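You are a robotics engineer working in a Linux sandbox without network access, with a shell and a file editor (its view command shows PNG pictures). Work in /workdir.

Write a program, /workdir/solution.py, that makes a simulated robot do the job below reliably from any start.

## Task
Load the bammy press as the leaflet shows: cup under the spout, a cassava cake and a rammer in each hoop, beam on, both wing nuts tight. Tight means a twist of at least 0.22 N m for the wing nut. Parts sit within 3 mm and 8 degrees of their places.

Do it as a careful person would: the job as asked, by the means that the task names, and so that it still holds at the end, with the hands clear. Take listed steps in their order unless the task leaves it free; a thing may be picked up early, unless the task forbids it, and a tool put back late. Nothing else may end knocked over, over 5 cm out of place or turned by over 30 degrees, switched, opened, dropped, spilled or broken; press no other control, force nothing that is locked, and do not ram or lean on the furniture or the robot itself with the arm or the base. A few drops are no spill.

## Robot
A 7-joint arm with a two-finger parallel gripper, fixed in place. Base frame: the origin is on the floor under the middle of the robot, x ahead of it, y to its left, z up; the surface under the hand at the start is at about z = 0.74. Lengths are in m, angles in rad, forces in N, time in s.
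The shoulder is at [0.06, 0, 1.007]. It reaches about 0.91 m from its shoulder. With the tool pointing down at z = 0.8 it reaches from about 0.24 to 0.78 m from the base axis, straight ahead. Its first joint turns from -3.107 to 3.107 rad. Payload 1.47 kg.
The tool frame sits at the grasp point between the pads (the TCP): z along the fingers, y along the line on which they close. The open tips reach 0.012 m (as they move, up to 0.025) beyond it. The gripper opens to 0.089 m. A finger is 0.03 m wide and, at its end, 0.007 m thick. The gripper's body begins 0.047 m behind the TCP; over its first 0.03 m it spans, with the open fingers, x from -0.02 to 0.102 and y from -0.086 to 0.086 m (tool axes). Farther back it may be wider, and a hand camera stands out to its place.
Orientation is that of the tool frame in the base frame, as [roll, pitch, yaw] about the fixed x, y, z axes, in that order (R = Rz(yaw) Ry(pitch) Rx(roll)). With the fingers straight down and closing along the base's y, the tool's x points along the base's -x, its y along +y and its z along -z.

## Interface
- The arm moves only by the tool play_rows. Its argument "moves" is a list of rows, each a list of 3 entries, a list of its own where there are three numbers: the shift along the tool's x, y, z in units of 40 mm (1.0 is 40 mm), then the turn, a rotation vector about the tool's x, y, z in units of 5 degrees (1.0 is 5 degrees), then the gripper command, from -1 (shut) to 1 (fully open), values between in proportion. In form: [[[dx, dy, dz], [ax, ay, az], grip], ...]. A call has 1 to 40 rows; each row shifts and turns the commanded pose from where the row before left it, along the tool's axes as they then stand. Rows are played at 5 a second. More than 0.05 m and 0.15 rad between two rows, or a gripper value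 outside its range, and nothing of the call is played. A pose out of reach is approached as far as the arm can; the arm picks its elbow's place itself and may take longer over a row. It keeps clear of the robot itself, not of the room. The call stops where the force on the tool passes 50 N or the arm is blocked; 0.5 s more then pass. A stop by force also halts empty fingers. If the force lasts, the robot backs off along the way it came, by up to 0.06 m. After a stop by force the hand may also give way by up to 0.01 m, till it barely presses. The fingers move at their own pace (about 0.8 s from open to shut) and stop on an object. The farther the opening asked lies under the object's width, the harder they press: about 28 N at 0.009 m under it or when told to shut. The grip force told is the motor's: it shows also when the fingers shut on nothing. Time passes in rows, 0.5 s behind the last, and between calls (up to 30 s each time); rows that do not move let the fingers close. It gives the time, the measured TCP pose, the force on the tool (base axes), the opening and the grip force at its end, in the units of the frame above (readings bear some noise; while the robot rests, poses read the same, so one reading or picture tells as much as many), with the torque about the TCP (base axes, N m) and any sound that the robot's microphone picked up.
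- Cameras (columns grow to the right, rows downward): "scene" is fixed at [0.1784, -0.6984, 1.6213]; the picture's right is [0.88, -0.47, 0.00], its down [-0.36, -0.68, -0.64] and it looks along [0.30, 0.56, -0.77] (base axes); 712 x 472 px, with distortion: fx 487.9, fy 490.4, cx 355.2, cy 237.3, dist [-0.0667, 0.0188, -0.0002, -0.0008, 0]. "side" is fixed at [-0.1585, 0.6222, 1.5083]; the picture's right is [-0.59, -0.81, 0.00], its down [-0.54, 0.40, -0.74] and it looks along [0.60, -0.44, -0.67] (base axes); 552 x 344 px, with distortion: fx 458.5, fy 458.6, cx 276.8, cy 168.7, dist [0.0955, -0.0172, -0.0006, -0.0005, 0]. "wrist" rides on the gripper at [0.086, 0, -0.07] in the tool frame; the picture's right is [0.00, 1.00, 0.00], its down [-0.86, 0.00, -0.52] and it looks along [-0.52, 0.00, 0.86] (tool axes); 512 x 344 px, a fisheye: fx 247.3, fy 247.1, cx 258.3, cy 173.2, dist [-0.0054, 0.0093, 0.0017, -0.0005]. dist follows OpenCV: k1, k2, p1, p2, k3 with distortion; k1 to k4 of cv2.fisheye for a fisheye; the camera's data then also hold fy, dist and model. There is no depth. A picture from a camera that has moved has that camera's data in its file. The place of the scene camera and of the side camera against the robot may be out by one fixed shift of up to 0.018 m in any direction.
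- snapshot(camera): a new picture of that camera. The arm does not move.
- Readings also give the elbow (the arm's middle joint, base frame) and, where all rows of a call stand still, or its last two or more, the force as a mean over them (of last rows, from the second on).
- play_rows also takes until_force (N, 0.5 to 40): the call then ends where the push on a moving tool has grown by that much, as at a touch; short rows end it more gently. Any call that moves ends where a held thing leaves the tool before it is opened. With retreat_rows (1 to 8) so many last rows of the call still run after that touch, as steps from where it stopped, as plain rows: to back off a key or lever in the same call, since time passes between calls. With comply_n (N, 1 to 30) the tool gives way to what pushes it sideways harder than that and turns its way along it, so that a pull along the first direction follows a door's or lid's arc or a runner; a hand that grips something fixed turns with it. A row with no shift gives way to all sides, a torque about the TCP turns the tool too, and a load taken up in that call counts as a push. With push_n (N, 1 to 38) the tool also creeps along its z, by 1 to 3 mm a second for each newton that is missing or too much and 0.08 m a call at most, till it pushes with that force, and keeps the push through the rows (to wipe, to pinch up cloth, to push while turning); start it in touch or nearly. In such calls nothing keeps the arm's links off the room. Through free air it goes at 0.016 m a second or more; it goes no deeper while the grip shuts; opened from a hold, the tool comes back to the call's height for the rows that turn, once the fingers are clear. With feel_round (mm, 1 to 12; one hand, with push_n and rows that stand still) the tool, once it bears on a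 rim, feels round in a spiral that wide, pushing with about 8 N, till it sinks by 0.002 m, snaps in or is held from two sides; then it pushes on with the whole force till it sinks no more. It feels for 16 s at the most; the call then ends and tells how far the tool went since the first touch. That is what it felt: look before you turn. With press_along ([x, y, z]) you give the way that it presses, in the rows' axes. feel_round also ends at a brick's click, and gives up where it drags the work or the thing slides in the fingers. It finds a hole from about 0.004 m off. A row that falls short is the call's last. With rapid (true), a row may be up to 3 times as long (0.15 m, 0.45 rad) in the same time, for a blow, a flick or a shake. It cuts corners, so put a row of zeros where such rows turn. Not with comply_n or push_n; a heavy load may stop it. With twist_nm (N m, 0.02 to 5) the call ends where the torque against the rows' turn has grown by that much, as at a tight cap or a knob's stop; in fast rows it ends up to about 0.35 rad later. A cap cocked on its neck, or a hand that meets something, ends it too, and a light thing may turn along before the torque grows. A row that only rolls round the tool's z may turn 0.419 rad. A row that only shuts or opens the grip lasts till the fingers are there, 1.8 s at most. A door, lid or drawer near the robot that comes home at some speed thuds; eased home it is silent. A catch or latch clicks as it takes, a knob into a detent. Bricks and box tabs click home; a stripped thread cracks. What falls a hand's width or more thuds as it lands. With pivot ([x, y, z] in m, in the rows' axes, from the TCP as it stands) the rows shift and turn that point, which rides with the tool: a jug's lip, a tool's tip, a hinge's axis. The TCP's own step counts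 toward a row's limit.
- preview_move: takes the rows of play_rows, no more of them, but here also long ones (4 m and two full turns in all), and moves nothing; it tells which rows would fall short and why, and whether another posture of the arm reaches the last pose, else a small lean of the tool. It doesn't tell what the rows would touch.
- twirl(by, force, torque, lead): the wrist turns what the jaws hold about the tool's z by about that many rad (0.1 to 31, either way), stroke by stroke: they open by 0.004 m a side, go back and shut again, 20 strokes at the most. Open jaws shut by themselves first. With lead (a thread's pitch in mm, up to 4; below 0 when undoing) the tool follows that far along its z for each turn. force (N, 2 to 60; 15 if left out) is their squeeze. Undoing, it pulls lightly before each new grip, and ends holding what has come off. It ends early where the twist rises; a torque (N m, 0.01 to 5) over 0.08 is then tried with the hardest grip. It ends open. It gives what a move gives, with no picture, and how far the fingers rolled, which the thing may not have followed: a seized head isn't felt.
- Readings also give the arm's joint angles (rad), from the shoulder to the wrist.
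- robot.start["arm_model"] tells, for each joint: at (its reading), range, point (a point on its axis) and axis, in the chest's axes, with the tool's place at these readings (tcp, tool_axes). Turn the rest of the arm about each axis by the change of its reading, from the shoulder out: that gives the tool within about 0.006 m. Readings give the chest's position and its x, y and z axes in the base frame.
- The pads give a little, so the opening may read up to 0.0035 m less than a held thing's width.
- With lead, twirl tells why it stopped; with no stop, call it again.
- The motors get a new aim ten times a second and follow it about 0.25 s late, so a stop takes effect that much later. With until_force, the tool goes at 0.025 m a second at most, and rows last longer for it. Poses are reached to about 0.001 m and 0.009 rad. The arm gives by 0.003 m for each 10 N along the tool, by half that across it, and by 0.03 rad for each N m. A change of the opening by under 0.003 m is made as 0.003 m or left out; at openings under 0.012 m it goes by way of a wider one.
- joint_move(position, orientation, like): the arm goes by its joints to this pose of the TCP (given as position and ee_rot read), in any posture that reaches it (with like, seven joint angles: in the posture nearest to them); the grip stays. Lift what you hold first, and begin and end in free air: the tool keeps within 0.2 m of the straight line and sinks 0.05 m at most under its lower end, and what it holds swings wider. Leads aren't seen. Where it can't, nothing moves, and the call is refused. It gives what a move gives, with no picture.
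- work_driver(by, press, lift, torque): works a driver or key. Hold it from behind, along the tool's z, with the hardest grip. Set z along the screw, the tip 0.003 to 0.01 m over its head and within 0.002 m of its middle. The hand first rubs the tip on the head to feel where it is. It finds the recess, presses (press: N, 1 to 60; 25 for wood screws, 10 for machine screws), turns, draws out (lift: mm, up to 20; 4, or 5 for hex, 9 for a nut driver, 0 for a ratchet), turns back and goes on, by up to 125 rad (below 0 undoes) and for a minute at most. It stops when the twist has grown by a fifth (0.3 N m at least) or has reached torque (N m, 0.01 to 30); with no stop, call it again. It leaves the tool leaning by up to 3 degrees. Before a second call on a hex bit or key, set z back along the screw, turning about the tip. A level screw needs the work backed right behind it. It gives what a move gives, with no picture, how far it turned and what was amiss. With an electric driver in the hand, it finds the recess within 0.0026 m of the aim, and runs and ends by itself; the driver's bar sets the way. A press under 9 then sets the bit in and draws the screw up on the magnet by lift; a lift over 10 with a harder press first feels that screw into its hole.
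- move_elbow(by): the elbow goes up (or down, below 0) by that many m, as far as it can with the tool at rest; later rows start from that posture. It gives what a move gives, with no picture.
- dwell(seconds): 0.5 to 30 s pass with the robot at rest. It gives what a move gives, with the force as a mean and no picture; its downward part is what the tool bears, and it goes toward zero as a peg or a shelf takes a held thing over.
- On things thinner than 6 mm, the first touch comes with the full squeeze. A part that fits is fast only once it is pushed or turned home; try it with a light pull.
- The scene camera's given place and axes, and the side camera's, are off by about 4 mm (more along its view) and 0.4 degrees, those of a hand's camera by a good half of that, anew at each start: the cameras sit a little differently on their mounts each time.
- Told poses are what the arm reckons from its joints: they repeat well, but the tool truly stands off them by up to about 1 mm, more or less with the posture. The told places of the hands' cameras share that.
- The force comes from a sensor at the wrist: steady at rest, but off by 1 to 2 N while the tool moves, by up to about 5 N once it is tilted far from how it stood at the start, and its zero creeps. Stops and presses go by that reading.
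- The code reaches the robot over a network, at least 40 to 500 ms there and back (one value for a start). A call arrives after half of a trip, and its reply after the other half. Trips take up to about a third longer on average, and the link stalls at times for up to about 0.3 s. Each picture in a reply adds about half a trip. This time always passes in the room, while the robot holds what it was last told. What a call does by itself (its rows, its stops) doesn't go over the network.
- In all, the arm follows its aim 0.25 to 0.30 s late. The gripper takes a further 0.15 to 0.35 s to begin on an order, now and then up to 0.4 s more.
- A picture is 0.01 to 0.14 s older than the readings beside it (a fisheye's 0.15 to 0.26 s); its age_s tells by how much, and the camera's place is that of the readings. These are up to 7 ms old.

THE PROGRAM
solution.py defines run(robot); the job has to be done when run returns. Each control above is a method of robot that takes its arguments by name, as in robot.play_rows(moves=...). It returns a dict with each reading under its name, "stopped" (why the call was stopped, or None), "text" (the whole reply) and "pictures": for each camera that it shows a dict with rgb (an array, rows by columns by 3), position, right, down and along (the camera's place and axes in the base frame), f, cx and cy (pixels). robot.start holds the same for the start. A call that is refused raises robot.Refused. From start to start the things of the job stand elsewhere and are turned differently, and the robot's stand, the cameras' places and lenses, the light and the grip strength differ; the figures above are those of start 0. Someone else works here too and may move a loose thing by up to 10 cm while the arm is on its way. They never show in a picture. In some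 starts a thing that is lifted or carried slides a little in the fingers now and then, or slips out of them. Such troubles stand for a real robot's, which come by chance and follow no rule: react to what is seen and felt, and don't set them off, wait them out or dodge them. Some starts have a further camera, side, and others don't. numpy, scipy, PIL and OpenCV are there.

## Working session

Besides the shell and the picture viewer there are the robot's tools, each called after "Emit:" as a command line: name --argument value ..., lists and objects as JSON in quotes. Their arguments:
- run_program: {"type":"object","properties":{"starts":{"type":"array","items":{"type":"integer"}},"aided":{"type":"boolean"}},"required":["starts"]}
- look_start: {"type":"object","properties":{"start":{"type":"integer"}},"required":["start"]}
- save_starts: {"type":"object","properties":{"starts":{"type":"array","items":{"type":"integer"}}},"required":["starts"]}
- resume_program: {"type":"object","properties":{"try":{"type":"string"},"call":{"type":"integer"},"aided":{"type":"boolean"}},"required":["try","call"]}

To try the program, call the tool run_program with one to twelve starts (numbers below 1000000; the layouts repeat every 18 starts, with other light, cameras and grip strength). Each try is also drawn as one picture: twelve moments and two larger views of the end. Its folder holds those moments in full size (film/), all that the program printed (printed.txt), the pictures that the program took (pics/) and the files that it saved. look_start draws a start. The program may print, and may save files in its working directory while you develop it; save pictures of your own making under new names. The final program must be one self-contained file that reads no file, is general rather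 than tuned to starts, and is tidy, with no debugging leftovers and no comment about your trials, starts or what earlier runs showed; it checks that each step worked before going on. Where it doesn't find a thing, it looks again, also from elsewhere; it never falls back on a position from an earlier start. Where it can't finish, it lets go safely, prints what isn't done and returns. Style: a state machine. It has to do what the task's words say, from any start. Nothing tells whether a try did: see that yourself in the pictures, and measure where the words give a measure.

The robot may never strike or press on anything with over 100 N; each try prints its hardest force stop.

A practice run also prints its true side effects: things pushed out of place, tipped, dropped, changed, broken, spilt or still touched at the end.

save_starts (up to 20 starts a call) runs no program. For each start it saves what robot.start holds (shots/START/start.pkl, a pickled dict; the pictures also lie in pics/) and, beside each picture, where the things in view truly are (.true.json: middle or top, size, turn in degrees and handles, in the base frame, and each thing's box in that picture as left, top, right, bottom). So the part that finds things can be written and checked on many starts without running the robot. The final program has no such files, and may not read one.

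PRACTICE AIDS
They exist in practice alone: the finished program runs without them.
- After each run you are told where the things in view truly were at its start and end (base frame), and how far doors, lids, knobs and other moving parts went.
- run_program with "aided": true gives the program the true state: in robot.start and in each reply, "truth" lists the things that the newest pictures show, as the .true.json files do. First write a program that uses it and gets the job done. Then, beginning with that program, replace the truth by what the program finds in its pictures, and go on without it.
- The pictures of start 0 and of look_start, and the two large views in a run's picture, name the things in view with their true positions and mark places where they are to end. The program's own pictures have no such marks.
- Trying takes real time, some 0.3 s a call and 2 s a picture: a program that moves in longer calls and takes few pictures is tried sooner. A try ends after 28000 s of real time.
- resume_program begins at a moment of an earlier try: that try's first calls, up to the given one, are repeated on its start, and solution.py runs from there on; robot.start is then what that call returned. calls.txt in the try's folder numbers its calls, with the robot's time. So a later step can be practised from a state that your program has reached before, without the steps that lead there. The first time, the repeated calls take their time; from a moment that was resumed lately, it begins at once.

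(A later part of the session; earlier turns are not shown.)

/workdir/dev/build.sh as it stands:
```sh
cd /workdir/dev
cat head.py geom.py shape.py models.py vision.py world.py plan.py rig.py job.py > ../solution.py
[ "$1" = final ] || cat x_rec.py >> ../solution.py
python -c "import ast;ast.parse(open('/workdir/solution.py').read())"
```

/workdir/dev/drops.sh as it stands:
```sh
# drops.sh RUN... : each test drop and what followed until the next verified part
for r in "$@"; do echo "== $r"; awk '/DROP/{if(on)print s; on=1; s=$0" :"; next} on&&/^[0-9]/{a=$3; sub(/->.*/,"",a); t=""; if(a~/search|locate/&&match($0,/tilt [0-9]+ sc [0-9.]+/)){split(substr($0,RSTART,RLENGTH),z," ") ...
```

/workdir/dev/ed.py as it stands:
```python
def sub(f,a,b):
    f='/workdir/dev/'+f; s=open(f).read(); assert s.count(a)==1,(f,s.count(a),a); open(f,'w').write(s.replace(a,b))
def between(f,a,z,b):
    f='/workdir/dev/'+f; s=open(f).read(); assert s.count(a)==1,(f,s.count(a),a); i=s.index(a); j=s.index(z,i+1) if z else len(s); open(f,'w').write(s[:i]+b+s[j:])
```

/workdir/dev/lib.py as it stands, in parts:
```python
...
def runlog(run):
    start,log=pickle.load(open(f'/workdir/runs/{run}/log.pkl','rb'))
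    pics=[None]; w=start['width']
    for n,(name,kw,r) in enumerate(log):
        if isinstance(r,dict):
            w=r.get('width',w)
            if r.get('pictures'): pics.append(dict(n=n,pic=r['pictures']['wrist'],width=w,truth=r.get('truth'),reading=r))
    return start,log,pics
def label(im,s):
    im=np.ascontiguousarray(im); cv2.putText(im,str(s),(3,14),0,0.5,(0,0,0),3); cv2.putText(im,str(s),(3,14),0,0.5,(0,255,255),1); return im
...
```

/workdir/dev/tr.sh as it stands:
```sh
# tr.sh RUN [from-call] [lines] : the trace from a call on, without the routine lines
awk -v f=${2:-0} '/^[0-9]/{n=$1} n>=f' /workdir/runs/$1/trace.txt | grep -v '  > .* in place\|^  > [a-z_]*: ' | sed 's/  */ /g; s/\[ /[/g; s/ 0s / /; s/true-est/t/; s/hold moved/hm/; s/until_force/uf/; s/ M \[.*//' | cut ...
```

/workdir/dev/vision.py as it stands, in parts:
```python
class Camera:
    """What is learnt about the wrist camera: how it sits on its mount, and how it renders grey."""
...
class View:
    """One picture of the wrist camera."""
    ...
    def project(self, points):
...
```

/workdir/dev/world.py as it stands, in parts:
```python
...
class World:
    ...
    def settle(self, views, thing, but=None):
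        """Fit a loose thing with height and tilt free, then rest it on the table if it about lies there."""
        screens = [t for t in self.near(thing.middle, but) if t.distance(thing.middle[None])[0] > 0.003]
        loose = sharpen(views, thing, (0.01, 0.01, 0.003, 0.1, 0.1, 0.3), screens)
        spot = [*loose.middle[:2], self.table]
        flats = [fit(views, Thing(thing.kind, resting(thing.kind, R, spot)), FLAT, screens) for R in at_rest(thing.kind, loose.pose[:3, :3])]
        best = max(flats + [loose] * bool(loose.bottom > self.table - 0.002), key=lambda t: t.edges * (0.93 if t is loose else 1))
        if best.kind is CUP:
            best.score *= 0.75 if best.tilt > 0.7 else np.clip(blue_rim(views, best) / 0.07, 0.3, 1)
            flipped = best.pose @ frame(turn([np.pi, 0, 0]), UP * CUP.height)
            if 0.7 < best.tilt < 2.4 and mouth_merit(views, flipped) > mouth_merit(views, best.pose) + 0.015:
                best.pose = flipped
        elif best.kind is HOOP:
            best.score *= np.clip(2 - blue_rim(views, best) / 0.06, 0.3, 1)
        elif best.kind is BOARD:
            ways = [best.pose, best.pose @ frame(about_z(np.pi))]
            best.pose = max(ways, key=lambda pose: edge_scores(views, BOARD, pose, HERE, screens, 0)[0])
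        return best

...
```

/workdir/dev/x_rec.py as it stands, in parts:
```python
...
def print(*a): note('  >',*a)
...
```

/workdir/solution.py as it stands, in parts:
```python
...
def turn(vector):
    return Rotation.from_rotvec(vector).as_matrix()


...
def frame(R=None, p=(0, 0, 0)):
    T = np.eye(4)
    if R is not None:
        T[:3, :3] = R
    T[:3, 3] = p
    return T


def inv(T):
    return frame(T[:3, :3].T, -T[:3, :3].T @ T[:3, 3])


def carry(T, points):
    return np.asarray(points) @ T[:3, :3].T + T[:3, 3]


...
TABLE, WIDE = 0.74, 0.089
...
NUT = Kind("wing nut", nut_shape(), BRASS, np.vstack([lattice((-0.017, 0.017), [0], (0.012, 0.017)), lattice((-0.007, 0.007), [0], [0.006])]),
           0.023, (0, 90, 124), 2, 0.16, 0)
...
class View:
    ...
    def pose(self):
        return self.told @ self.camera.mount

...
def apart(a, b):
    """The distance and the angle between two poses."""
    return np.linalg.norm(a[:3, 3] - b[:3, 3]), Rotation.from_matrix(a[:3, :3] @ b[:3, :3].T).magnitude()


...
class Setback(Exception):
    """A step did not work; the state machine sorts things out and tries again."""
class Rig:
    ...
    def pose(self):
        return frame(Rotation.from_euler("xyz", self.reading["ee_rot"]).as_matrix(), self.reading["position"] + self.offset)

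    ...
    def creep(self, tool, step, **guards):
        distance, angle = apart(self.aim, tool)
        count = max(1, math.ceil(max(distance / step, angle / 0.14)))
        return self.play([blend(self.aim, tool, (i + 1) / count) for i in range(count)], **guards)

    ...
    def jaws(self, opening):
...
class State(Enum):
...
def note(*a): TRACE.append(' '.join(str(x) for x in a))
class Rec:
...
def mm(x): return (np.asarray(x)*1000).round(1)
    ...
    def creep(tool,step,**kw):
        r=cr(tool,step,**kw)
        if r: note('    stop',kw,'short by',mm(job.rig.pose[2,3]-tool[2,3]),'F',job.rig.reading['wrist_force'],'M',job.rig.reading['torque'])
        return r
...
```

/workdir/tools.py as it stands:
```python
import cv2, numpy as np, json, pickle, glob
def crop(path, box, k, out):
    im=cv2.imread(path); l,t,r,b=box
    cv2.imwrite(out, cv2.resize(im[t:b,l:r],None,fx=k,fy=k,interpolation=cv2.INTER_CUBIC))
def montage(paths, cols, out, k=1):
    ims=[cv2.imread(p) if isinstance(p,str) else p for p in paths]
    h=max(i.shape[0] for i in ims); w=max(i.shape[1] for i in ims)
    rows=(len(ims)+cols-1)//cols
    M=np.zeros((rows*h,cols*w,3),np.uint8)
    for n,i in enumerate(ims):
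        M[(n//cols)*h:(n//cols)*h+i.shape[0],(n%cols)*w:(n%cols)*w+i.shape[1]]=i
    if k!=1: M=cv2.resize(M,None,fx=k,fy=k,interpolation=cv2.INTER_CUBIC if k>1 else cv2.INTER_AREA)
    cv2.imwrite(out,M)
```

```bash
cd /workdir/dev; cat > /tmp/e.py <<'E'
from ed import *
sub('world.py',"key=lambda t: t.edges * (0.93 if t is loose else 1))","key=lambda t: t.edges * (1 if t is not loose else 0.85 if t.kind.long else 0.93))")
E
PYTHONPATH=. python3 /tmp/e.py; grep -n "best = max(flats" world.py; cat > x_stress2.py <<'E'

_instrument=instrument
def instrument(job):
    def choose():
        job.slot=next((s for s in job.slots if s.thing is None and s.kind.name in DROPS),None)
        if job.slot is None: return State.FINISH
        things=[t for t in job.world.loose if t.kind is job.slot.kind]
        if not things: return State.SURVEY
        job.thing=min(things,key=lambda t:t.tilt+np.linalg.norm(t.middle-job.world.press.middle))
        return State.LOCATE
    job.choose=choose
    _instrument(job)
    rng=np.random.default_rng(int(abs(job.robot.start['pictures']['wrist']['rgb'].sum()))%100000)
    follow=job.rig.follow; count={}
    def dropping(poses,pace):
        if job.hold is not None and len(poses)>12 and count.get(job.slot,0)<DROPS.get(job.thing.kind.name,0) and (job.direct or job.thing.kind is NUT and rng.random()<0.4):
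            count[job.slot]=count.get(job.slot,0)+1; job.slot.tries=job.slot.setbacks=job.setbacks=job.surveys=0
            rig=job.rig; P=[rig.aim,*poses]; s=np.cumsum([apart(a,b)[0] for a,b in zip(P,P[1:])])
            k=int(np.searchsorted(s,s[-1]*rng.random()))
            follow(poses[:k+1],pace)
            note('  DROP',job.thing.kind.name,'at',mm(carry(inv(job.world.press.pose),(rig.pose@job.hold)[:3,3])))
            if rng.random()<0.6:
                with suppress(Setback): rig.creep(rig.aim@frame(turn([0,-0.45,0])),0.01)
            rig.jaws(min(WIDE,job.grasp.width+0.008))
            raise Setback('test drop')
        return follow(poses,pace)
    job.rig.follow=dropping
DROPS={'cup':2,'beam':0,'wing nut':3}
E
sh build.sh; cat x_stress2.py >> ../solution.py; python3 -c "import ast;ast.parse(open('/workdir/solution.py').read())"
```

```text
96:        best = max(flats + [loose] * bool(loose.bottom > self.table - 0.002), key=lambda t: t.edges * (1 if t is not loose else 0.85 if t.kind.long else 0.93))
```

Emit:
run_program --starts '[60,61,62,63,64,65,66,67,68,69,70,71]' --aided true

```text
start 60: the program ran to its end; ended at 815 s after 383 calls; force stops 0; side effects: none; picture: runs/031_start60/film.png
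truly, at the start (base frame, m): enamel drip cup middle [0.619, -0.106, 0.76], turned -55.0 degrees; drain board middle [0.26, 0.008, 0.749], turned -93.0 degrees; press beam middle [0.267, -0.411, 0.75], turned 106.0 degrees; steel hoop middle [0.608, 0.164, 0.758], turned -152.0 degrees; cassava cake middle [0.29, 0.31, 0.75], turned -118.0 degrees; wooden rammer middle [0.624, -0.442, 0.758], turned -93.0 degrees; steel hoop middle [0.422, 0.079, 0.758], turned 162.0 degrees; cassava cake middle [0.712, 0.261, 0.75], turned 126.0 degrees; wooden rammer middle [0.653, -0.643, 0.758], turned -133.0 degrees; steel hoop middle [0.571, 0.07, 0.758], turned 81.0 degrees; cassava cake middle [0.436, 0.387, 0.75], turned -112.0 degrees; wooden rammer middle [0.495, -0.609, 0.758], turned -88.0 degrees; wing nut middle [0.469, -0.5, 0.749], turned -32.0 degrees; wing nut middle [0.535, -0.457, 0.749], turned -127.0 degrees
truly, at the end (base frame, m): enamel drip cup middle [0.274, -0.115, 0.774], turned -13.0 degrees; drain board middle [0.255, 0.009, 0.749], turned -95.0 degrees; press beam middle [0.267, -0.411, 0.75], turned 106.0 degrees; steel hoop middle [0.608, 0.164, 0.758], turned -152.0 degrees; cassava cake middle [0.29, 0.31, 0.75], turned -118.0 degrees; wooden rammer middle [0.624, -0.442, 0.758], turned -93.0 degrees; steel hoop middle [0.422, 0.079, 0.758], turned 162.0 degrees; cassava cake middle [0.712, 0.261, 0.75], turned 126.0 degrees; wooden rammer middle [0.653, -0.643, 0.758], turned -133.0 degrees; steel hoop middle [0.571, 0.07, 0.758], turned 81.0 degrees; cassava cake middle [0.436, 0.387, 0.75], turned -112.0 degrees; wooden rammer middle [0.495, -0.609, 0.758], turned -88.0 degrees; wing nut middle [0.469, -0.5, 0.749], turned -32.0 degrees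; wing nut middle [0.535, -0.457, 0.749], turned -127.0 degrees
['  > not done: cup, drain board, hoop, hoop, hoop, cake, cake, cake, rammer, rammer, rammer, beam, wing nut, wing nut']

start 61: the program ran to its end; ended at 1796 s after 831 calls; force stops 0; side effects: none; picture: runs/031_start61/film.png
truly, at the start (base frame, m): enamel drip cup middle [0.35, -0.263, 0.76], turned -1.0 degrees; drain board middle [0.287, 0.11, 0.749], turned -96.0 degrees; press beam middle [0.289, -0.295, 0.75], turned -91.0 degrees; steel hoop middle [0.58, 0.011, 0.758], turned -59.0 degrees; cassava cake middle [0.681, 0.184, 0.75], turned 100.0 degrees; wooden rammer middle [0.227, -0.332, 0.758], turned -111.0 degrees; steel hoop middle [0.288, 0.337, 0.758], turned -149.0 degrees; cassava cake middle [0.543, 0.263, 0.752], turned -14.0 degrees; wooden rammer middle [0.664, -0.43, 0.758], turned 55.0 degrees; steel hoop middle [0.527, 0.432, 0.758], turned -109.0 degrees; cassava cake middle [0.741, 0.27, 0.75], turned 144.0 degrees; wooden rammer middle [0.398, -0.48, 0.758], turned -136.0 degrees; wing nut middle [0.495, -0.379, 0.749], turned 67.0 degrees; wing nut middle [0.596, -0.154, 0.749], turned 111.0 degrees
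truly, at the end (base frame, m): enamel drip cup middle [0.432, -0.1, 0.772], turned 148.0 degrees; drain board middle [0.287, 0.11, 0.749], turned -96.0 degrees; press beam middle [0.495, -0.101, 0.879], turned 90.0 degrees; steel hoop middle [0.58, 0.011, 0.758], turned -59.0 degrees; cassava cake middle [0.681, 0.184, 0.75], turned 100.0 degrees; wooden rammer middle [0.227, -0.332, 0.758], turned -111.0 degrees; steel hoop middle [0.288, 0.337, 0.758], turned -149.0 degrees; cassava cake middle [0.543, 0.263, 0.752], turned -14.0 degrees; wooden rammer middle [0.664, -0.43, 0.758], turned 55.0 degrees; steel hoop middle [0.527, 0.432, 0.758], turned -109.0 degrees; cassava cake middle [0.741, 0.27, 0.75], turned 144.0 degrees; wooden rammer middle [0.422, -0.351, 0.758], turned -122.0 degrees; wing nut middle [0.495, 0.025, 0.9], turned -155.0 degrees; wing nut middle [0.495, -0.225, 0.9], turned 2.0 degrees; leaflet middle [0.752, -0.125, 0.873], turned -85.0 degrees
['  > not done: drain board, hoop, hoop, hoop, cake, cake, cake, rammer, rammer, rammer']

start 62: the program ran to its end; ended at 1460 s after 725 calls; force stops 0; side effects: none; picture: runs/031_start62/film.png
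truly, at the start (base frame, m): enamel drip cup middle [0.292, 0.297, 0.76], turned 126.0 degrees; drain board middle [0.091, 0.432, 0.749], turned -42.0 degrees; press beam middle [0.535, -0.006, 0.75], turned 137.0 degrees; steel hoop middle [0.292, 0.609, 0.758], turned 17.0 degrees; cassava cake middle [0.366, 0.641, 0.75], turned 63.0 degrees; wooden rammer middle [0.832, 0.227, 0.758], turned -25.0 degrees; steel hoop middle [0.245, 0.536, 0.758], turned -170.0 degrees; cassava cake middle [-0.03, 0.645, 0.75], turned 138.0 degrees; wooden rammer middle [0.429, 0.225, 0.758], turned 164.0 degrees; steel hoop middle [0.232, 0.804, 0.758], turned -39.0 degrees; cassava cake middle [0.141, 0.816, 0.75], turned -112.0 degrees; wooden rammer middle [0.733, 0.267, 0.758], turned -43.0 degrees; wing nut middle [0.61, 0.187, 0.749], turned 24.0 degrees; wing nut middle [0.693, 0.02, 0.749], turned -13.0 degrees
truly, at the end (base frame, m): enamel drip cup middle [0.41, 0.34, 0.772], turned 109.0 degrees; drain board middle [0.091, 0.432, 0.749], turned -42.0 degrees; press beam middle [0.457, 0.385, 0.879], turned 135.0 degrees; steel hoop middle [0.292, 0.609, 0.758], turned 17.0 degrees; cassava cake middle [0.366, 0.641, 0.75], turned 63.0 degrees; wooden rammer middle [0.832, 0.227, 0.758], turned -25.0 degrees; steel hoop middle [0.245, 0.536, 0.758], turned -170.0 degrees; cassava cake middle [-0.03, 0.645, 0.75], turned 138.0 degrees; wooden rammer middle [0.59, 0.128, 0.758], turned 133.0 degrees; steel hoop middle [0.232, 0.804, 0.758], turned -39.0 degrees; cassava cake middle [0.141, 0.816, 0.75], turned -112.0 degrees; wooden rammer middle [0.733, 0.267, 0.758], turned -43.0 degrees; wing nut middle [0.472, 0.279, 0.76], turned -151.0 degrees; wing nut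 middle [0.368, 0.474, 0.9], turned 102.0 degrees
['  > not done: drain board, hoop, hoop, hoop, cake, cake, cake, rammer, rammer, rammer, wing nut']

start 63: the program ran to its end; ended at 778 s after 355 calls; force stops 0; side effects: none; picture: runs/031_start63/film.png
truly, at the start (base frame, m): enamel drip cup middle [0.228, -0.349, 0.76], turned 6.0 degrees; drain board middle [0.25, 0.311, 0.749], turned 93.0 degrees; press beam middle [0.291, -0.177, 0.75], turned -90.0 degrees; steel hoop middle [0.311, 0.109, 0.758], turned -154.0 degrees; cassava cake middle [0.638, 0.435, 0.75], turned -105.0 degrees; wooden rammer middle [0.495, -0.385, 0.758], turned 47.0 degrees; steel hoop middle [0.621, 0.105, 0.758], turned 3.0 degrees; cassava cake middle [0.586, 0.186, 0.75], turned -11.0 degrees; wooden rammer middle [0.353, -0.307, 0.758], turned -150.0 degrees; steel hoop middle [0.4, 0.297, 0.758], turned -82.0 degrees; cassava cake middle [0.491, 0.312, 0.75], turned -133.0 degrees; wooden rammer middle [0.374, -0.233, 0.758], turned 44.0 degrees; wing nut middle [0.684, -0.316, 0.749], turned 106.0 degrees; wing nut middle [0.452, -0.276, 0.749], turned -28.0 degrees; leaflet middle [0.778, -0.04, 0.873], turned -87.0 degrees
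truly, at the end (base frame, m): enamel drip cup middle [0.419, -0.099, 0.772], turned 52.0 degrees; drain board middle [0.25, 0.311, 0.749], turned 93.0 degrees; press beam middle [0.291, -0.177, 0.75], turned -90.0 degrees; steel hoop middle [0.311, 0.109, 0.758], turned -154.0 degrees; cassava cake middle [0.638, 0.435, 0.75], turned -105.0 degrees; wooden rammer middle [0.495, -0.385, 0.758], turned 47.0 degrees; steel hoop middle [0.621, 0.105, 0.758], turned 3.0 degrees; cassava cake middle [0.586, 0.186, 0.75], turned -11.0 degrees; wooden rammer middle [0.353, -0.307, 0.758], turned -150.0 degrees; steel hoop middle [0.4, 0.297, 0.758], turned -82.0 degrees; cassava cake middle [0.491, 0.312, 0.75], turned -133.0 degrees; wooden rammer middle [0.367, -0.236, 0.758], turned 43.0 degrees; wing nut middle [0.684, -0.316, 0.749], turned 106.0 degrees; wing nut middle [0.452, -0.276, 0.749], turned -28.0 degrees; leaflet middle [0.778, -0.04, 0.873], turned -87.0 degrees
['  > not done: cup, drain board, hoop, hoop, hoop, cake, cake, cake, rammer, rammer, rammer, beam, wing nut, wing nut']

start 64: the program ran to its end; ended at 938 s after 422 calls; force stops 0; side effects: bammy cup on the floor; picture: runs/031_start64/film.png
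truly, at the start (base frame, m): enamel drip cup middle [0.284, -0.614, 0.76], turned 172.0 degrees; drain board middle [0.357, -0.121, 0.749], turned -135.0 degrees; press beam middle [0.07, -0.579, 0.75], turned -118.0 degrees; steel hoop middle [0.64, -0.312, 0.758], turned -110.0 degrees; cassava cake middle [0.754, -0.312, 0.75], turned 46.0 degrees; wooden rammer middle [0.099, -0.383, 0.758], turned -3.0 degrees; steel hoop middle [0.516, 0.073, 0.758], turned -158.0 degrees; cassava cake middle [0.745, -0.226, 0.75], turned 57.0 degrees; wooden rammer middle [0.176, -0.275, 0.758], turned 53.0 degrees; steel hoop middle [0.549, -0.243, 0.758], turned 98.0 degrees; cassava cake middle [0.591, 0.109, 0.75], turned 52.0 degrees; wooden rammer middle [0.016, -0.412, 0.758], turned 105.0 degrees; wing nut middle [0.28, -0.706, 0.749], turned 126.0 degrees; wing nut middle [0.242, -0.752, 0.749], turned -66.0 degrees
truly, at the end (base frame, m): enamel drip cup middle [0.39, 0.137, 0.02], turned -128.0 degrees; drain board middle [0.357, -0.12, 0.749], turned -136.0 degrees; press beam middle [0.07, -0.579, 0.75], turned -118.0 degrees; steel hoop middle [0.64, -0.312, 0.758], turned -110.0 degrees; cassava cake middle [0.754, -0.312, 0.75], turned 46.0 degrees; wooden rammer middle [0.099, -0.383, 0.758], turned -3.0 degrees; steel hoop middle [0.516, 0.073, 0.758], turned -158.0 degrees; cassava cake middle [0.745, -0.226, 0.75], turned 57.0 degrees; wooden rammer middle [0.176, -0.275, 0.758], turned 53.0 degrees; steel hoop middle [0.549, -0.243, 0.758], turned 98.0 degrees; cassava cake middle [0.591, 0.109, 0.75], turned 52.0 degrees; wooden rammer middle [0.016, -0.412, 0.758], turned 105.0 degrees; wing nut middle [0.28, -0.706, 0.749], turned 126.0 degrees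; wing nut middle [0.242, -0.752, 0.749], turned -66.0 degrees; leaflet middle [0.601, -0.579, 0.873], turned -132.0 degrees
['  > not done: cup, drain board, hoop, hoop, hoop, cake, cake, cake, rammer, rammer, rammer, beam, wing nut, wing nut']

start 65: the program ran to its end; ended at 928 s after 352 calls; force stops 0; side effects: none; picture: runs/031_start65/film.png
truly, at the start (base frame, m): enamel drip cup middle [0.67, -0.164, 0.76], turned -136.0 degrees; drain board middle [0.359, 0.138, 0.749], turned 88.0 degrees; press beam middle [0.355, -0.395, 0.75], turned 94.0 degrees; steel hoop middle [0.49, 0.162, 0.758], turned -8.0 degrees; cassava cake middle [0.529, 0.487, 0.75], turned -144.0 degrees; wooden rammer middle [0.367, -0.118, 0.758], turned -45.0 degrees; steel hoop middle [0.346, 0.439, 0.758], turned 123.0 degrees; cassava cake middle [0.671, 0.203, 0.75], turned -31.0 degrees; wooden rammer middle [0.624, -0.518, 0.758], turned -84.0 degrees; steel hoop middle [0.655, 0.284, 0.758], turned 115.0 degrees; cassava cake middle [0.487, 0.232, 0.75], turned 92.0 degrees; wooden rammer middle [0.636, -0.315, 0.758], turned 8.0 degrees; wing nut middle [0.726, -0.367, 0.749], turned -60.0 degrees; wing nut middle [0.479, -0.313, 0.749], turned 47.0 degrees
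truly, at the end (base frame, m): enamel drip cup middle [0.561, -0.089, 0.818], turned -130.0 degrees; drain board middle [0.359, 0.138, 0.749], turned 88.0 degrees; press beam middle [0.355, -0.395, 0.75], turned 94.0 degrees; steel hoop middle [0.49, 0.162, 0.758], turned -8.0 degrees; cassava cake middle [0.529, 0.487, 0.75], turned -144.0 degrees; wooden rammer middle [0.367, -0.118, 0.758], turned -45.0 degrees; steel hoop middle [0.346, 0.439, 0.758], turned 123.0 degrees; cassava cake middle [0.671, 0.203, 0.75], turned -31.0 degrees; wooden rammer middle [0.624, -0.518, 0.758], turned -84.0 degrees; steel hoop middle [0.655, 0.284, 0.758], turned 115.0 degrees; cassava cake middle [0.487, 0.232, 0.75], turned 92.0 degrees; wooden rammer middle [0.636, -0.315, 0.758], turned 8.0 degrees; wing nut middle [0.726, -0.367, 0.749], turned -60.0 degrees; wing nut middle [0.479, -0.313, 0.749], turned 47.0 degrees; leaflet middle [0.836, -0.017, 0.873], turned -90.0 degrees
['  > not done: cup, drain board, hoop, hoop, hoop, cake, cake, cake, rammer, rammer, rammer, beam, wing nut, wing nut']

start 66: the program ran to its end; ended at 914 s after 396 calls; force stops 0; side effects: none; picture: runs/031_start66/film.png
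truly, at the start (base frame, m): enamel drip cup middle [0.015, -0.687, 0.76], turned -25.0 degrees; drain board middle [0.418, -0.115, 0.749], turned 28.0 degrees; press beam middle [0.091, -0.444, 0.75], turned -135.0 degrees; steel hoop middle [0.568, -0.451, 0.758], turned -178.0 degrees; cassava cake middle [0.637, -0.272, 0.75], turned -64.0 degrees; wooden rammer middle [0.132, -0.51, 0.758], turned -71.0 degrees; steel hoop middle [0.424, -0.563, 0.758], turned 176.0 degrees; cassava cake middle [0.546, -0.308, 0.75], turned -122.0 degrees; wooden rammer middle [0.186, -0.43, 0.758], turned 141.0 degrees; steel hoop middle [0.611, -0.017, 0.758], turned 22.0 degrees; cassava cake middle [0.785, -0.169, 0.753], turned 101.0 degrees; wooden rammer middle [0.315, -0.692, 0.758], turned -115.0 degrees; wing nut middle [0.084, -0.639, 0.749], turned -94.0 degrees; wing nut middle [0.142, -0.735, 0.749], turned -5.0 degrees
truly, at the end (base frame, m): enamel drip cup middle [0.155, -0.594, 0.766], turned 98.0 degrees; drain board middle [0.418, -0.115, 0.749], turned 28.0 degrees; press beam middle [0.09, -0.442, 0.75], turned -135.0 degrees; steel hoop middle [0.568, -0.451, 0.758], turned -178.0 degrees; cassava cake middle [0.637, -0.272, 0.75], turned -64.0 degrees; wooden rammer middle [0.132, -0.51, 0.758], turned -71.0 degrees; steel hoop middle [0.424, -0.563, 0.758], turned 176.0 degrees; cassava cake middle [0.546, -0.308, 0.75], turned -122.0 degrees; wooden rammer middle [0.186, -0.43, 0.758], turned 141.0 degrees; steel hoop middle [0.611, -0.017, 0.758], turned 22.0 degrees; cassava cake middle [0.785, -0.169, 0.753], turned 101.0 degrees; wooden rammer middle [0.315, -0.692, 0.758], turned -115.0 degrees; wing nut middle [0.084, -0.636, 0.749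], turned -94.0 degrees; wing nut middle [0.142, -0.735, 0.749], turned -5.0 degrees; leaflet middle [0.561, -0.676, 0.873], turned -133.0 degrees
['  > not done: cup, drain board, hoop, hoop, hoop, cake, cake, cake, rammer, rammer, rammer, beam, wing nut, wing nut']

start 67: the program ran to its end; ended at 1386 s after 707 calls; force stops 0; side effects: none; picture: runs/031_start67/film.png
truly, at the start (base frame, m): enamel drip cup middle [0.453, 0.204, 0.76], turned -52.0 degrees; drain board middle [0.263, 0.325, 0.749], turned -39.0 degrees; press beam middle [0.47, 0.039, 0.75], turned 122.0 degrees; steel hoop middle [0.301, 0.449, 0.758], turned -28.0 degrees; cassava cake middle [0.269, 0.176, 0.75], turned 43.0 degrees; wooden rammer middle [0.695, 0.305, 0.758], turned 29.0 degrees; steel hoop middle [0.229, 0.691, 0.758], turned 42.0 degrees; cassava cake middle [0.141, 0.649, 0.75], turned -30.0 degrees; wooden rammer middle [0.735, 0.178, 0.758], turned -117.0 degrees; steel hoop middle [0.411, 0.539, 0.758], turned 174.0 degrees; cassava cake middle [0.18, 0.54, 0.752], turned 54.0 degrees; wooden rammer middle [0.867, -0.038, 0.758], turned 169.0 degrees; wing nut middle [0.581, 0.067, 0.749], turned -42.0 degrees; wing nut middle [0.763, 0.249, 0.749], turned 131.0 degrees
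truly, at the end (base frame, m): enamel drip cup middle [0.482, 0.27, 0.772], turned -74.0 degrees; drain board middle [0.263, 0.325, 0.749], turned -39.0 degrees; press beam middle [0.527, 0.314, 0.879], turned 135.0 degrees; steel hoop middle [0.301, 0.449, 0.758], turned -28.0 degrees; cassava cake middle [0.269, 0.176, 0.75], turned 43.0 degrees; wooden rammer middle [0.694, 0.31, 0.758], turned 29.0 degrees; steel hoop middle [0.229, 0.691, 0.758], turned 42.0 degrees; cassava cake middle [0.141, 0.649, 0.75], turned -30.0 degrees; wooden rammer middle [0.735, 0.178, 0.758], turned -117.0 degrees; steel hoop middle [0.411, 0.539, 0.758], turned 174.0 degrees; cassava cake middle [0.18, 0.54, 0.752], turned 54.0 degrees; wooden rammer middle [0.867, -0.038, 0.758], turned 169.0 degrees; wing nut middle [0.615, 0.226, 0.9], turned -132.0 degrees; wing nut middle [0.438, 0.403, 0.9], turned 75.0 degrees; leaflet middle [0.674, 0.555, 0.873], turned -45.0 degrees
['  > not done: drain board, hoop, hoop, hoop, cake, cake, cake, rammer, rammer, rammer']

start 68: the program ran to its end; ended at 780 s after 360 calls; force stops 0; side effects: none; picture: runs/031_start68/film.png
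truly, at the start (base frame, m): enamel drip cup middle [0.547, -0.538, 0.76], turned -33.0 degrees; drain board middle [0.339, 0.0, 0.749], turned 97.0 degrees; press beam middle [0.31, -0.343, 0.75], turned -95.0 degrees; steel hoop middle [0.618, 0.113, 0.758], turned -113.0 degrees; cassava cake middle [0.654, 0.015, 0.75], turned -114.0 degrees; wooden rammer middle [0.486, -0.654, 0.758], turned 86.0 degrees; steel hoop middle [0.638, -0.23, 0.758], turned -3.0 degrees; cassava cake middle [0.706, 0.212, 0.75], turned -94.0 degrees; wooden rammer middle [0.394, -0.209, 0.758], turned 43.0 degrees; steel hoop middle [0.637, -0.106, 0.758], turned 176.0 degrees; cassava cake middle [0.54, 0.07, 0.75], turned 159.0 degrees; wooden rammer middle [0.425, -0.502, 0.758], turned 118.0 degrees; wing nut middle [0.495, -0.372, 0.749], turned 171.0 degrees; wing nut middle [0.649, -0.413, 0.749], turned 30.0 degrees
truly, at the end (base frame, m): enamel drip cup middle [0.48, -0.03, 0.772], turned 179.0 degrees; drain board middle [0.339, 0.0, 0.749], turned 97.0 degrees; press beam middle [0.31, -0.343, 0.75], turned -95.0 degrees; steel hoop middle [0.618, 0.113, 0.758], turned -113.0 degrees; cassava cake middle [0.654, 0.015, 0.75], turned -114.0 degrees; wooden rammer middle [0.486, -0.654, 0.758], turned 86.0 degrees; steel hoop middle [0.638, -0.23, 0.758], turned -3.0 degrees; cassava cake middle [0.706, 0.212, 0.75], turned -94.0 degrees; wooden rammer middle [0.394, -0.209, 0.758], turned 43.0 degrees; steel hoop middle [0.637, -0.106, 0.758], turned 176.0 degrees; cassava cake middle [0.54, 0.07, 0.75], turned 159.0 degrees; wooden rammer middle [0.425, -0.502, 0.758], turned 118.0 degrees; wing nut middle [0.495, -0.372, 0.749], turned 171.0 degrees; wing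 nut middle [0.649, -0.414, 0.749], turned 36.0 degrees; leaflet middle [0.832, -0.097, 0.873], turned -91.0 degrees
['  > not done: cup, drain board, hoop, hoop, hoop, cake, cake, cake, rammer, rammer, rammer, beam, wing nut, wing nut']

start 69: the program ran to its end; ended at 1532 s after 780 calls; force stops 0; side effects: none; picture: runs/031_start69/film.png
truly, at the start (base frame, m): enamel drip cup middle [0.356, -0.216, 0.76], turned -119.0 degrees; drain board middle [0.37, 0.251, 0.749], turned 90.0 degrees; press beam middle [0.42, -0.441, 0.75], turned -81.0 degrees; steel hoop middle [0.735, 0.269, 0.758], turned -88.0 degrees; cassava cake middle [0.503, 0.497, 0.753], turned 42.0 degrees; wooden rammer middle [0.437, -0.184, 0.758], turned -67.0 degrees; steel hoop middle [0.609, 0.246, 0.758], turned -13.0 degrees; cassava cake middle [0.733, 0.17, 0.75], turned -125.0 degrees; wooden rammer middle [0.657, -0.293, 0.758], turned 60.0 degrees; steel hoop middle [0.506, 0.235, 0.758], turned -55.0 degrees; cassava cake middle [0.657, 0.35, 0.75], turned 68.0 degrees; wooden rammer middle [0.417, -0.095, 0.758], turned 124.0 degrees; wing nut middle [0.655, -0.219, 0.749], turned -169.0 degrees; wing nut middle [0.602, -0.392, 0.749], turned 100.0 degrees
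truly, at the end (base frame, m): enamel drip cup middle [0.531, 0.0, 0.772], turned -110.0 degrees; drain board middle [0.37, 0.251, 0.749], turned 90.0 degrees; press beam middle [0.595, 0.001, 0.879], turned -90.0 degrees; steel hoop middle [0.735, 0.269, 0.758], turned -88.0 degrees; cassava cake middle [0.503, 0.497, 0.753], turned 42.0 degrees; wooden rammer middle [0.517, -0.328, 0.758], turned -88.0 degrees; steel hoop middle [0.609, 0.246, 0.758], turned -13.0 degrees; cassava cake middle [0.733, 0.17, 0.75], turned -125.0 degrees; wooden rammer middle [0.657, -0.293, 0.758], turned 60.0 degrees; steel hoop middle [0.506, 0.235, 0.758], turned -55.0 degrees; cassava cake middle [0.657, 0.35, 0.75], turned 68.0 degrees; wooden rammer middle [0.421, -0.424, 0.758], turned 94.0 degrees; wing nut middle [0.595, 0.125, 0.9], turned 21.0 degrees; wing nut middle [0.595, -0.125, 0.9], turned 125.0 degrees; leaflet middle [0.88, 0.02, 0.873], turned -89.0 degrees
['  > not done: drain board, hoop, hoop, hoop, cake, cake, cake, rammer, rammer, rammer']

start 70: the program ran to its end; ended at 1281 s after 514 calls; force stops 0; side effects: none; picture: runs/031_start70/film.png
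truly, at the start (base frame, m): enamel drip cup middle [0.627, -0.33, 0.76], turned -124.0 degrees; drain board middle [0.348, 0.021, 0.749], turned -76.0 degrees; press beam middle [0.321, -0.359, 0.75], turned 89.0 degrees; steel hoop middle [0.606, 0.418, 0.758], turned -42.0 degrees; cassava cake middle [0.521, 0.212, 0.75], turned 30.0 degrees; wooden rammer middle [0.639, -0.122, 0.758], turned 78.0 degrees; steel hoop middle [0.641, 0.08, 0.758], turned 91.0 degrees; cassava cake middle [0.52, 0.14, 0.75], turned -169.0 degrees; wooden rammer middle [0.637, -0.452, 0.758], turned 151.0 degrees; steel hoop middle [0.738, 0.263, 0.758], turned 4.0 degrees; cassava cake middle [0.304, 0.393, 0.75], turned 128.0 degrees; wooden rammer middle [0.459, -0.354, 0.758], turned 156.0 degrees; wing nut middle [0.557, -0.454, 0.749], turned -71.0 degrees; wing nut middle [0.406, -0.188, 0.749], turned -166.0 degrees
truly, at the end (base frame, m): enamel drip cup middle [0.43, -0.047, 0.768], turned 23.0 degrees; drain board middle [0.347, 0.021, 0.749], turned -77.0 degrees; press beam middle [0.321, -0.359, 0.75], turned 89.0 degrees; steel hoop middle [0.606, 0.418, 0.758], turned -42.0 degrees; cassava cake middle [0.521, 0.212, 0.75], turned 30.0 degrees; wooden rammer middle [0.661, -0.066, 0.758], turned 118.0 degrees; steel hoop middle [0.641, 0.08, 0.758], turned 91.0 degrees; cassava cake middle [0.52, 0.14, 0.75], turned -169.0 degrees; wooden rammer middle [0.637, -0.452, 0.758], turned 151.0 degrees; steel hoop middle [0.738, 0.263, 0.758], turned 4.0 degrees; cassava cake middle [0.304, 0.393, 0.75], turned 128.0 degrees; wooden rammer middle [0.459, -0.354, 0.758], turned 156.0 degrees; wing nut middle [0.557, -0.454, 0.749], turned -71.0 degrees; wing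 nut middle [0.406, -0.188, 0.749], turned -166.0 degrees; leaflet middle [0.805, -0.182, 0.873], turned -94.0 degrees
['  > not done: cup, drain board, hoop, hoop, hoop, cake, cake, cake, rammer, rammer, rammer, beam, wing nut, wing nut']

start 71: the program ran to its end; ended at 1695 s after 854 calls; force stops 0; side effects: none; picture: runs/031_start71/film.png
truly, at the start (base frame, m): enamel drip cup middle [0.589, -0.201, 0.76], turned -98.0 degrees; drain board middle [0.324, 0.36, 0.749], turned 100.0 degrees; press beam middle [0.332, -0.168, 0.75], turned -91.0 degrees; steel hoop middle [0.509, 0.575, 0.758], turned 15.0 degrees; cassava cake middle [0.496, 0.298, 0.75], turned 67.0 degrees; wooden rammer middle [0.679, -0.174, 0.758], turned 39.0 degrees; steel hoop middle [0.419, -0.041, 0.758], turned -65.0 degrees; cassava cake middle [0.778, 0.474, 0.75], turned -100.0 degrees; wooden rammer middle [0.44, -0.206, 0.758], turned -137.0 degrees; steel hoop middle [0.641, 0.272, 0.758], turned 143.0 degrees; cassava cake middle [0.565, 0.348, 0.75], turned 98.0 degrees; wooden rammer middle [0.622, -0.313, 0.758], turned -22.0 degrees; wing nut middle [0.514, -0.268, 0.749], turned -109.0 degrees; wing nut middle [0.282, -0.171, 0.749], turned 83.0 degrees
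truly, at the end (base frame, m): enamel drip cup middle [0.482, 0.05, 0.772], turned -158.0 degrees; drain board middle [0.324, 0.36, 0.749], turned 100.0 degrees; press beam middle [0.546, 0.05, 0.879], turned 90.0 degrees; steel hoop middle [0.509, 0.575, 0.758], turned 15.0 degrees; cassava cake middle [0.496, 0.297, 0.75], turned 67.0 degrees; wooden rammer middle [0.679, -0.174, 0.758], turned 39.0 degrees; steel hoop middle [0.419, -0.041, 0.758], turned -65.0 degrees; cassava cake middle [0.778, 0.474, 0.75], turned -100.0 degrees; wooden rammer middle [0.437, -0.203, 0.758], turned -142.0 degrees; steel hoop middle [0.641, 0.272, 0.758], turned 143.0 degrees; cassava cake middle [0.565, 0.348, 0.75], turned 98.0 degrees; wooden rammer middle [0.622, -0.313, 0.758], turned -22.0 degrees; wing nut middle [0.545, 0.175, 0.9], turned 36.0 degrees; wing nut middle [0.545, -0.075, 0.9], turned -171.0 degrees; leaflet middle [0.809, 0.099, 0.873], turned -94.0 degrees
['  > not done: drain board, hoop, hoop, hoop, cake, cake, cake, rammer, rammer, rammer']
```

```bash
cd /workdir/dev; sh drops.sh 031_start6? 031_start7? | cut -c1-230
```

```text
== 031_start6?
cup at [ -4 -2 127] : bri! sea26 sur tak loc0 tak
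cup at [ -32 -176 60] : bri! sea26 sur tak cho sur tak cho sur tak loc90 sea90 sur tak loc94 sea94
cup at [ 142 -130 99] :
cup at [216 62 168] :
wing nut at [ -7 103 93] : set! sea124 dra loc124 sea90 loc90 tak! sur tak loc90 tak
wing nut at [-100 113 112 ] : set! sea0 dra loc0 tak
wing nut at [-236 100 62] : bri! sea124 dra! sur tak loc90
wing nut at [-284 1 109] : bri! sea0 dra loc0 tak
wing nut at [112 4 203 ] : bri! sea90 dra loc90 tak set loc90 tak set loc0 tak
wing nut at [256 37 121] : bri! sea0 dra loc0 tak ins
cup at [ -2 -66 69 ] : bri! sea2 loc3 ver
wing nut at [118 -17 204 ] : bri! sea122 loc122 mak loc0 tak set loc90 tak set loc0 tak
wing nut at [ 377 -159 59] : bri! sea180 dra loc180 tak
wing nut at [ 436 -175 62] : set! sea90 dra loc90 tak
cup at [ 54 -66 119] : bri! sea0 loc0 tak
cup at [ -0 -64 93] : bri! sea26 sur tak cho sur tak cho sur tak cho sur tak cho sur tak loc93 sea93
cup at [ -0 -64 94] :
cup at [ -99 -119 113] :
cup at [ 38 19 133 ] :
cup at [243 -33 135 ] :
cup at [ 24 -126 68] :
cup at [ 15 -117 69] :
wing nut at [336 -79 35] : set! sea0 dra loc0 tak
wing nut at [148 28 192] : bri! sea90 dra loc90 tak set loc90 sea0 loc0 tak
wing nut at [-41 20 183 ] : bri! sea0 dra loc0 tak set loc0
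wing nut at [238 -82 97] : bri! sea90 dra loc90 tak
wing nut at [ 320 -131 52] : set! sea124 dra loc124 sea124 loc124 tak set loc90 tak set loc0 tak
wing nut at [124 0 178] : bri! sea0 loc0 tig
cup at [ 5 -64 120] : bri! sea0 sur tak cho sur tak cho sur tak cho sur tak cho sur tak cho sur tak cho sur fin
cup at [ 215 -239 59] :
cup at [ -0 -64 98] :
wing nut at [243 43 69] : set! sea90 dra loc90 sea90 loc90 tak set loc0 tak bri! sea90 dra loc90 tak
wing nut at [278 -90 62] : set! sea0 dra loc0 tak ins sta
wing nut at [326 -79 26] : set! sea124 dra loc90 tak
wing nut at [ 311 -105 69] : set! sea90 dra loc90 tak set loc90 tak set loc0 sea0 loc0 tak
wing nut at [164 -13 203] : bri! sea15 dra loc15
== 031_start7?
cup at [212 64 172] : bri! sea4 sur tak cho sur tak cho sur tak loc90 loc90 mak loc0 tak set loc90 mak loc0 tak set loc90
cup at [-104 -52 196] :
cup at [ 45 -28 156] :
cup at [-80 -69 119] :
wing nut at [269 18 76] : bri! sea0 dra loc0 tak
wing nut at [269 54 101] : bri! sea0 dra loc0 tak
wing nut at [ 5 20 179] : bri! sea90 dra loc90 tak set loc124 tak set loc90 tak set
wing nut at [164 6 203] : bri! sea90 dra loc90 tak
wing nut at [352 -57 69] : set! sea90 dra loc90 tak set! sea90 loc90 tak set loc0 tak
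wing nut at [167 5 195] : bri! sea124 dra loc90 tak
```

```bash
cd /workdir; for r in 60 63 65 66 68 70; do echo "== $r"; n=$(grep -a -A1 DROP runs/031_start$r/trace.txt | grep -a '^[0-9]' | tail -1 | cut -d' ' -f1); sh dev/tr.sh 031_start$r $n 200 | grep -v 'choose->\|survey->\|heard\|recover->\| hm ' | sed 's/take_stock->CHOOSE.* \(cup:[^ ]*\).*/stock \1/; s/take_stock->CHOOSE.*/stock -/' | head -9 | cut -c1-125; done
```

```text
== 60
131 p38 bring !! test drop
137 p41 search->SURVEY 16s cup [307.2 -113.2 821.9] tilt 26 sc 0.00 | t [-33.7 -0.9 -48.3] tilt 0
182 p52 stock -
215 p63 stock -
248 p74 stock -
248 p75 locate->SEARCH cup [290.7 -120.1 764.1] tilt 90 sc 0.26 | t [-17.3 6. 9.5] tilt 0
252 p78 search->SURVEY 13s cup [290.7 -120.1 764.1] tilt 90 sc 0.26 | t [-17.3 6. 9.5] tilt 0
297 p89 stock -
297 p90 locate->SEARCH cup [291.6 -120.1 764.3] tilt 94 sc 0.23 | t [-18.2 5.8 9.3] tilt 0
== 63
102 p27 bring !! test drop
108 p30 search->SURVEY 23s cup [419.1 -1. 854.9] tilt 26 sc 0.00 | t [-1.7 -98.1 -83.5] tilt 0
154 p41 stock -
187 p52 stock -
220 p63 stock -
253 p74 stock -
286 p85 stock -
286 p86 locate->SEARCH cup [174.1 208.9 764.8] tilt 93 sc 0.29 | t [243.2 -308. 6.5] tilt 0
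290 p89 search->SURVEY 14s cup [174.1 208.9 764.8] tilt 93 sc 0.29 | t [243.2 -308.2 6.5] tilt 0
== 65
70 p21 bring !! test drop
75 p24 search->SURVEY 19s cup [564.1 -88.8 892.7] tilt 0 sc 0.00 | t [-4.3 -0.6 -75.3] tilt 0
119 p35 stock -
152 p46 stock -
185 p57 stock cup:0.28
185 p58 locate->SEARCH 1s cup [654.7 283.9 759.5] tilt 0 sc 0.28 | t [-94.9 -373.2 57.7] tilt 0
189 p61 search->SURVEY 16s cup [654.7 283.9 759.5] tilt 0 sc 0.28 | t [-94.9 -373.2 57.7] tilt 0
233 p72 stock cup:0.23
233 p73 locate->SEARCH 1s cup [654.7 284. 759.5] tilt 0 sc 0.23 | t [-94.8 -373.3 57.8] tilt 0
== 66
202 p42 approach->TAKE 1s cup [156.6 -591.9 763.8] tilt 88 sc 0.60 | t [-1.3 -0.2 1.7] tilt 90 style (0, 1) cost 0.4 direct F
205 p42 take->SET_ASIDE w 0.0508 f 28.2
210 p42 set_aside->LOCATE 
214 p43 locate->APPROACH 1s cup [156.2 -594.9 765.1] tilt 90 sc 0.59 | t [-1.9 0.8 0.5] tilt 90
219 p44 approach->TAKE 1s cup [156.7 -593.9 763.8] tilt 88 sc 0.61 | t [-2.3 -0.2 1.8] tilt 90 style (0, 1) cost 0.4 direct F
222 p44 take->SET_ASIDE w 0.0508 f 27.9
227 p44 set_aside->LOCATE 
231 p45 locate->APPROACH 1s cup [155.5 -593. 765.1] tilt 90 sc 0.56 | t [-1.2 0.9 0.5] tilt 90
236 p46 approach->TAKE 1s cup [156.2 -592.1 764.2] tilt 88 sc 0.60 | t [-1.7 0. 1.4] tilt 90 style (0, 1) cost 0.4 direct Fal
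== 68
224 p59 stock -
257 p70 stock -
290 p81 stock -
323 p92 stock -
356 p103 stock -
 > not done: cup, drain board, hoop, hoop, hoop, cake, cake, cake, rammer, rammer, rammer, beam, wing nut, wing nut
356 p104 finish->DONE 
== 70
200 p62 approach->TAKE 4s rammer [639.3 -119.1 756.6] tilt 0 sc 0.66 | t [-0.2 -0.7 0.8] tilt 0 style (30, 0) cost 5.8 direct
203 p62 take->SET_ASIDE w 0.0237 f 27.8
208 p62 set_aside->CHOOSE 1s 
212 p63 locate->APPROACH 1s cup [617.9 -154.2 764.1] tilt 90 sc 0.64 | t [0.2 -1.6 0.2] tilt 90
217 p63 approach->MAKE_ROOM cup [617.9 -154.2 764.1] tilt 90 sc 0.64 | t [0.2 -1.6 0.2] tilt 90
217 p63 make_room->LOCATE 
217 p64 locate->APPROACH rammer [660.5 -63.9 756.6] tilt 0 sc 0.75 | t [0.6 -0.9 0.7] tilt 0
220 p65 approach->TAKE 3s rammer [660.2 -64.2 756.6] tilt 0 sc 0.57 | t [1. -0.6 0.7] tilt 0 style (0, 0) cost 0.2 direct Fal
223 p65 take->SET_ASIDE w 0.0237 f 27.9
```

```bash
cd /workdir/dev; cat > /tmp/a.py <<'E'
exec(open('/workdir/dev/lib.py').read())
ims=[]
for r in (60,63,65,66,68,70):
    run=f'031_start{r}'; pics=runlog(run)[2]; cam=Camera()
    tr=open(f'/workdir/runs/{run}/trace.txt').read().split('DROP')[-1]
    p0=int([l for l in tr.split('\n') if 'recover->' in l][0].split()[1][1:])
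    C=[(i,t) for i in range(p0+1,len(pics)) for t in pics[i]['truth'] or [] if 'cup' in t['name']]
    print(r,p0,C[0][0],C[0][1]['centre'],C[0][1]['tilt'],C[-1][1]['centre'],C[-1][1]['tilt'])
    pt=np.array(C[0][1]['centre'])
    for i in (p0+1,p0+2,p0+3):
        v=View(pics[i]['pic'],pics[i]['width'],cam); u=v.project(pt).astype(int)
        im=cv2.getRectSubPix(pics[i]['pic']['rgb'][:,:,::-1].copy(),(130,110),tuple(map(float,u)))
        ims.append(label(cv2.resize(im,None,fx=2,fy=2,interpolation=cv2.INTER_CUBIC),f'{r}:{i}'))
montage(ims,6,'/workdir/v/a.png')
E
python3 /tmp/a.py
```

```text
60 38 39 [0.274, -0.115, 0.774] 0 [0.274, -0.115, 0.774] 0
63 27 28 [0.419, -0.099, 0.772] 0 [0.419, -0.099, 0.772] 0
65 21 22 [0.561, -0.089, 0.818] 0 [0.561, -0.089, 0.818] 0
66 27 28 [0.072, -0.579, 0.76] 180 [0.155, -0.594, 0.766] 90
68 34 35 [0.48, -0.03, 0.772] 180 [0.48, -0.03, 0.772] 180
70 73 74 [0.43, -0.047, 0.768] 22 [0.43, -0.047, 0.768] 22
```

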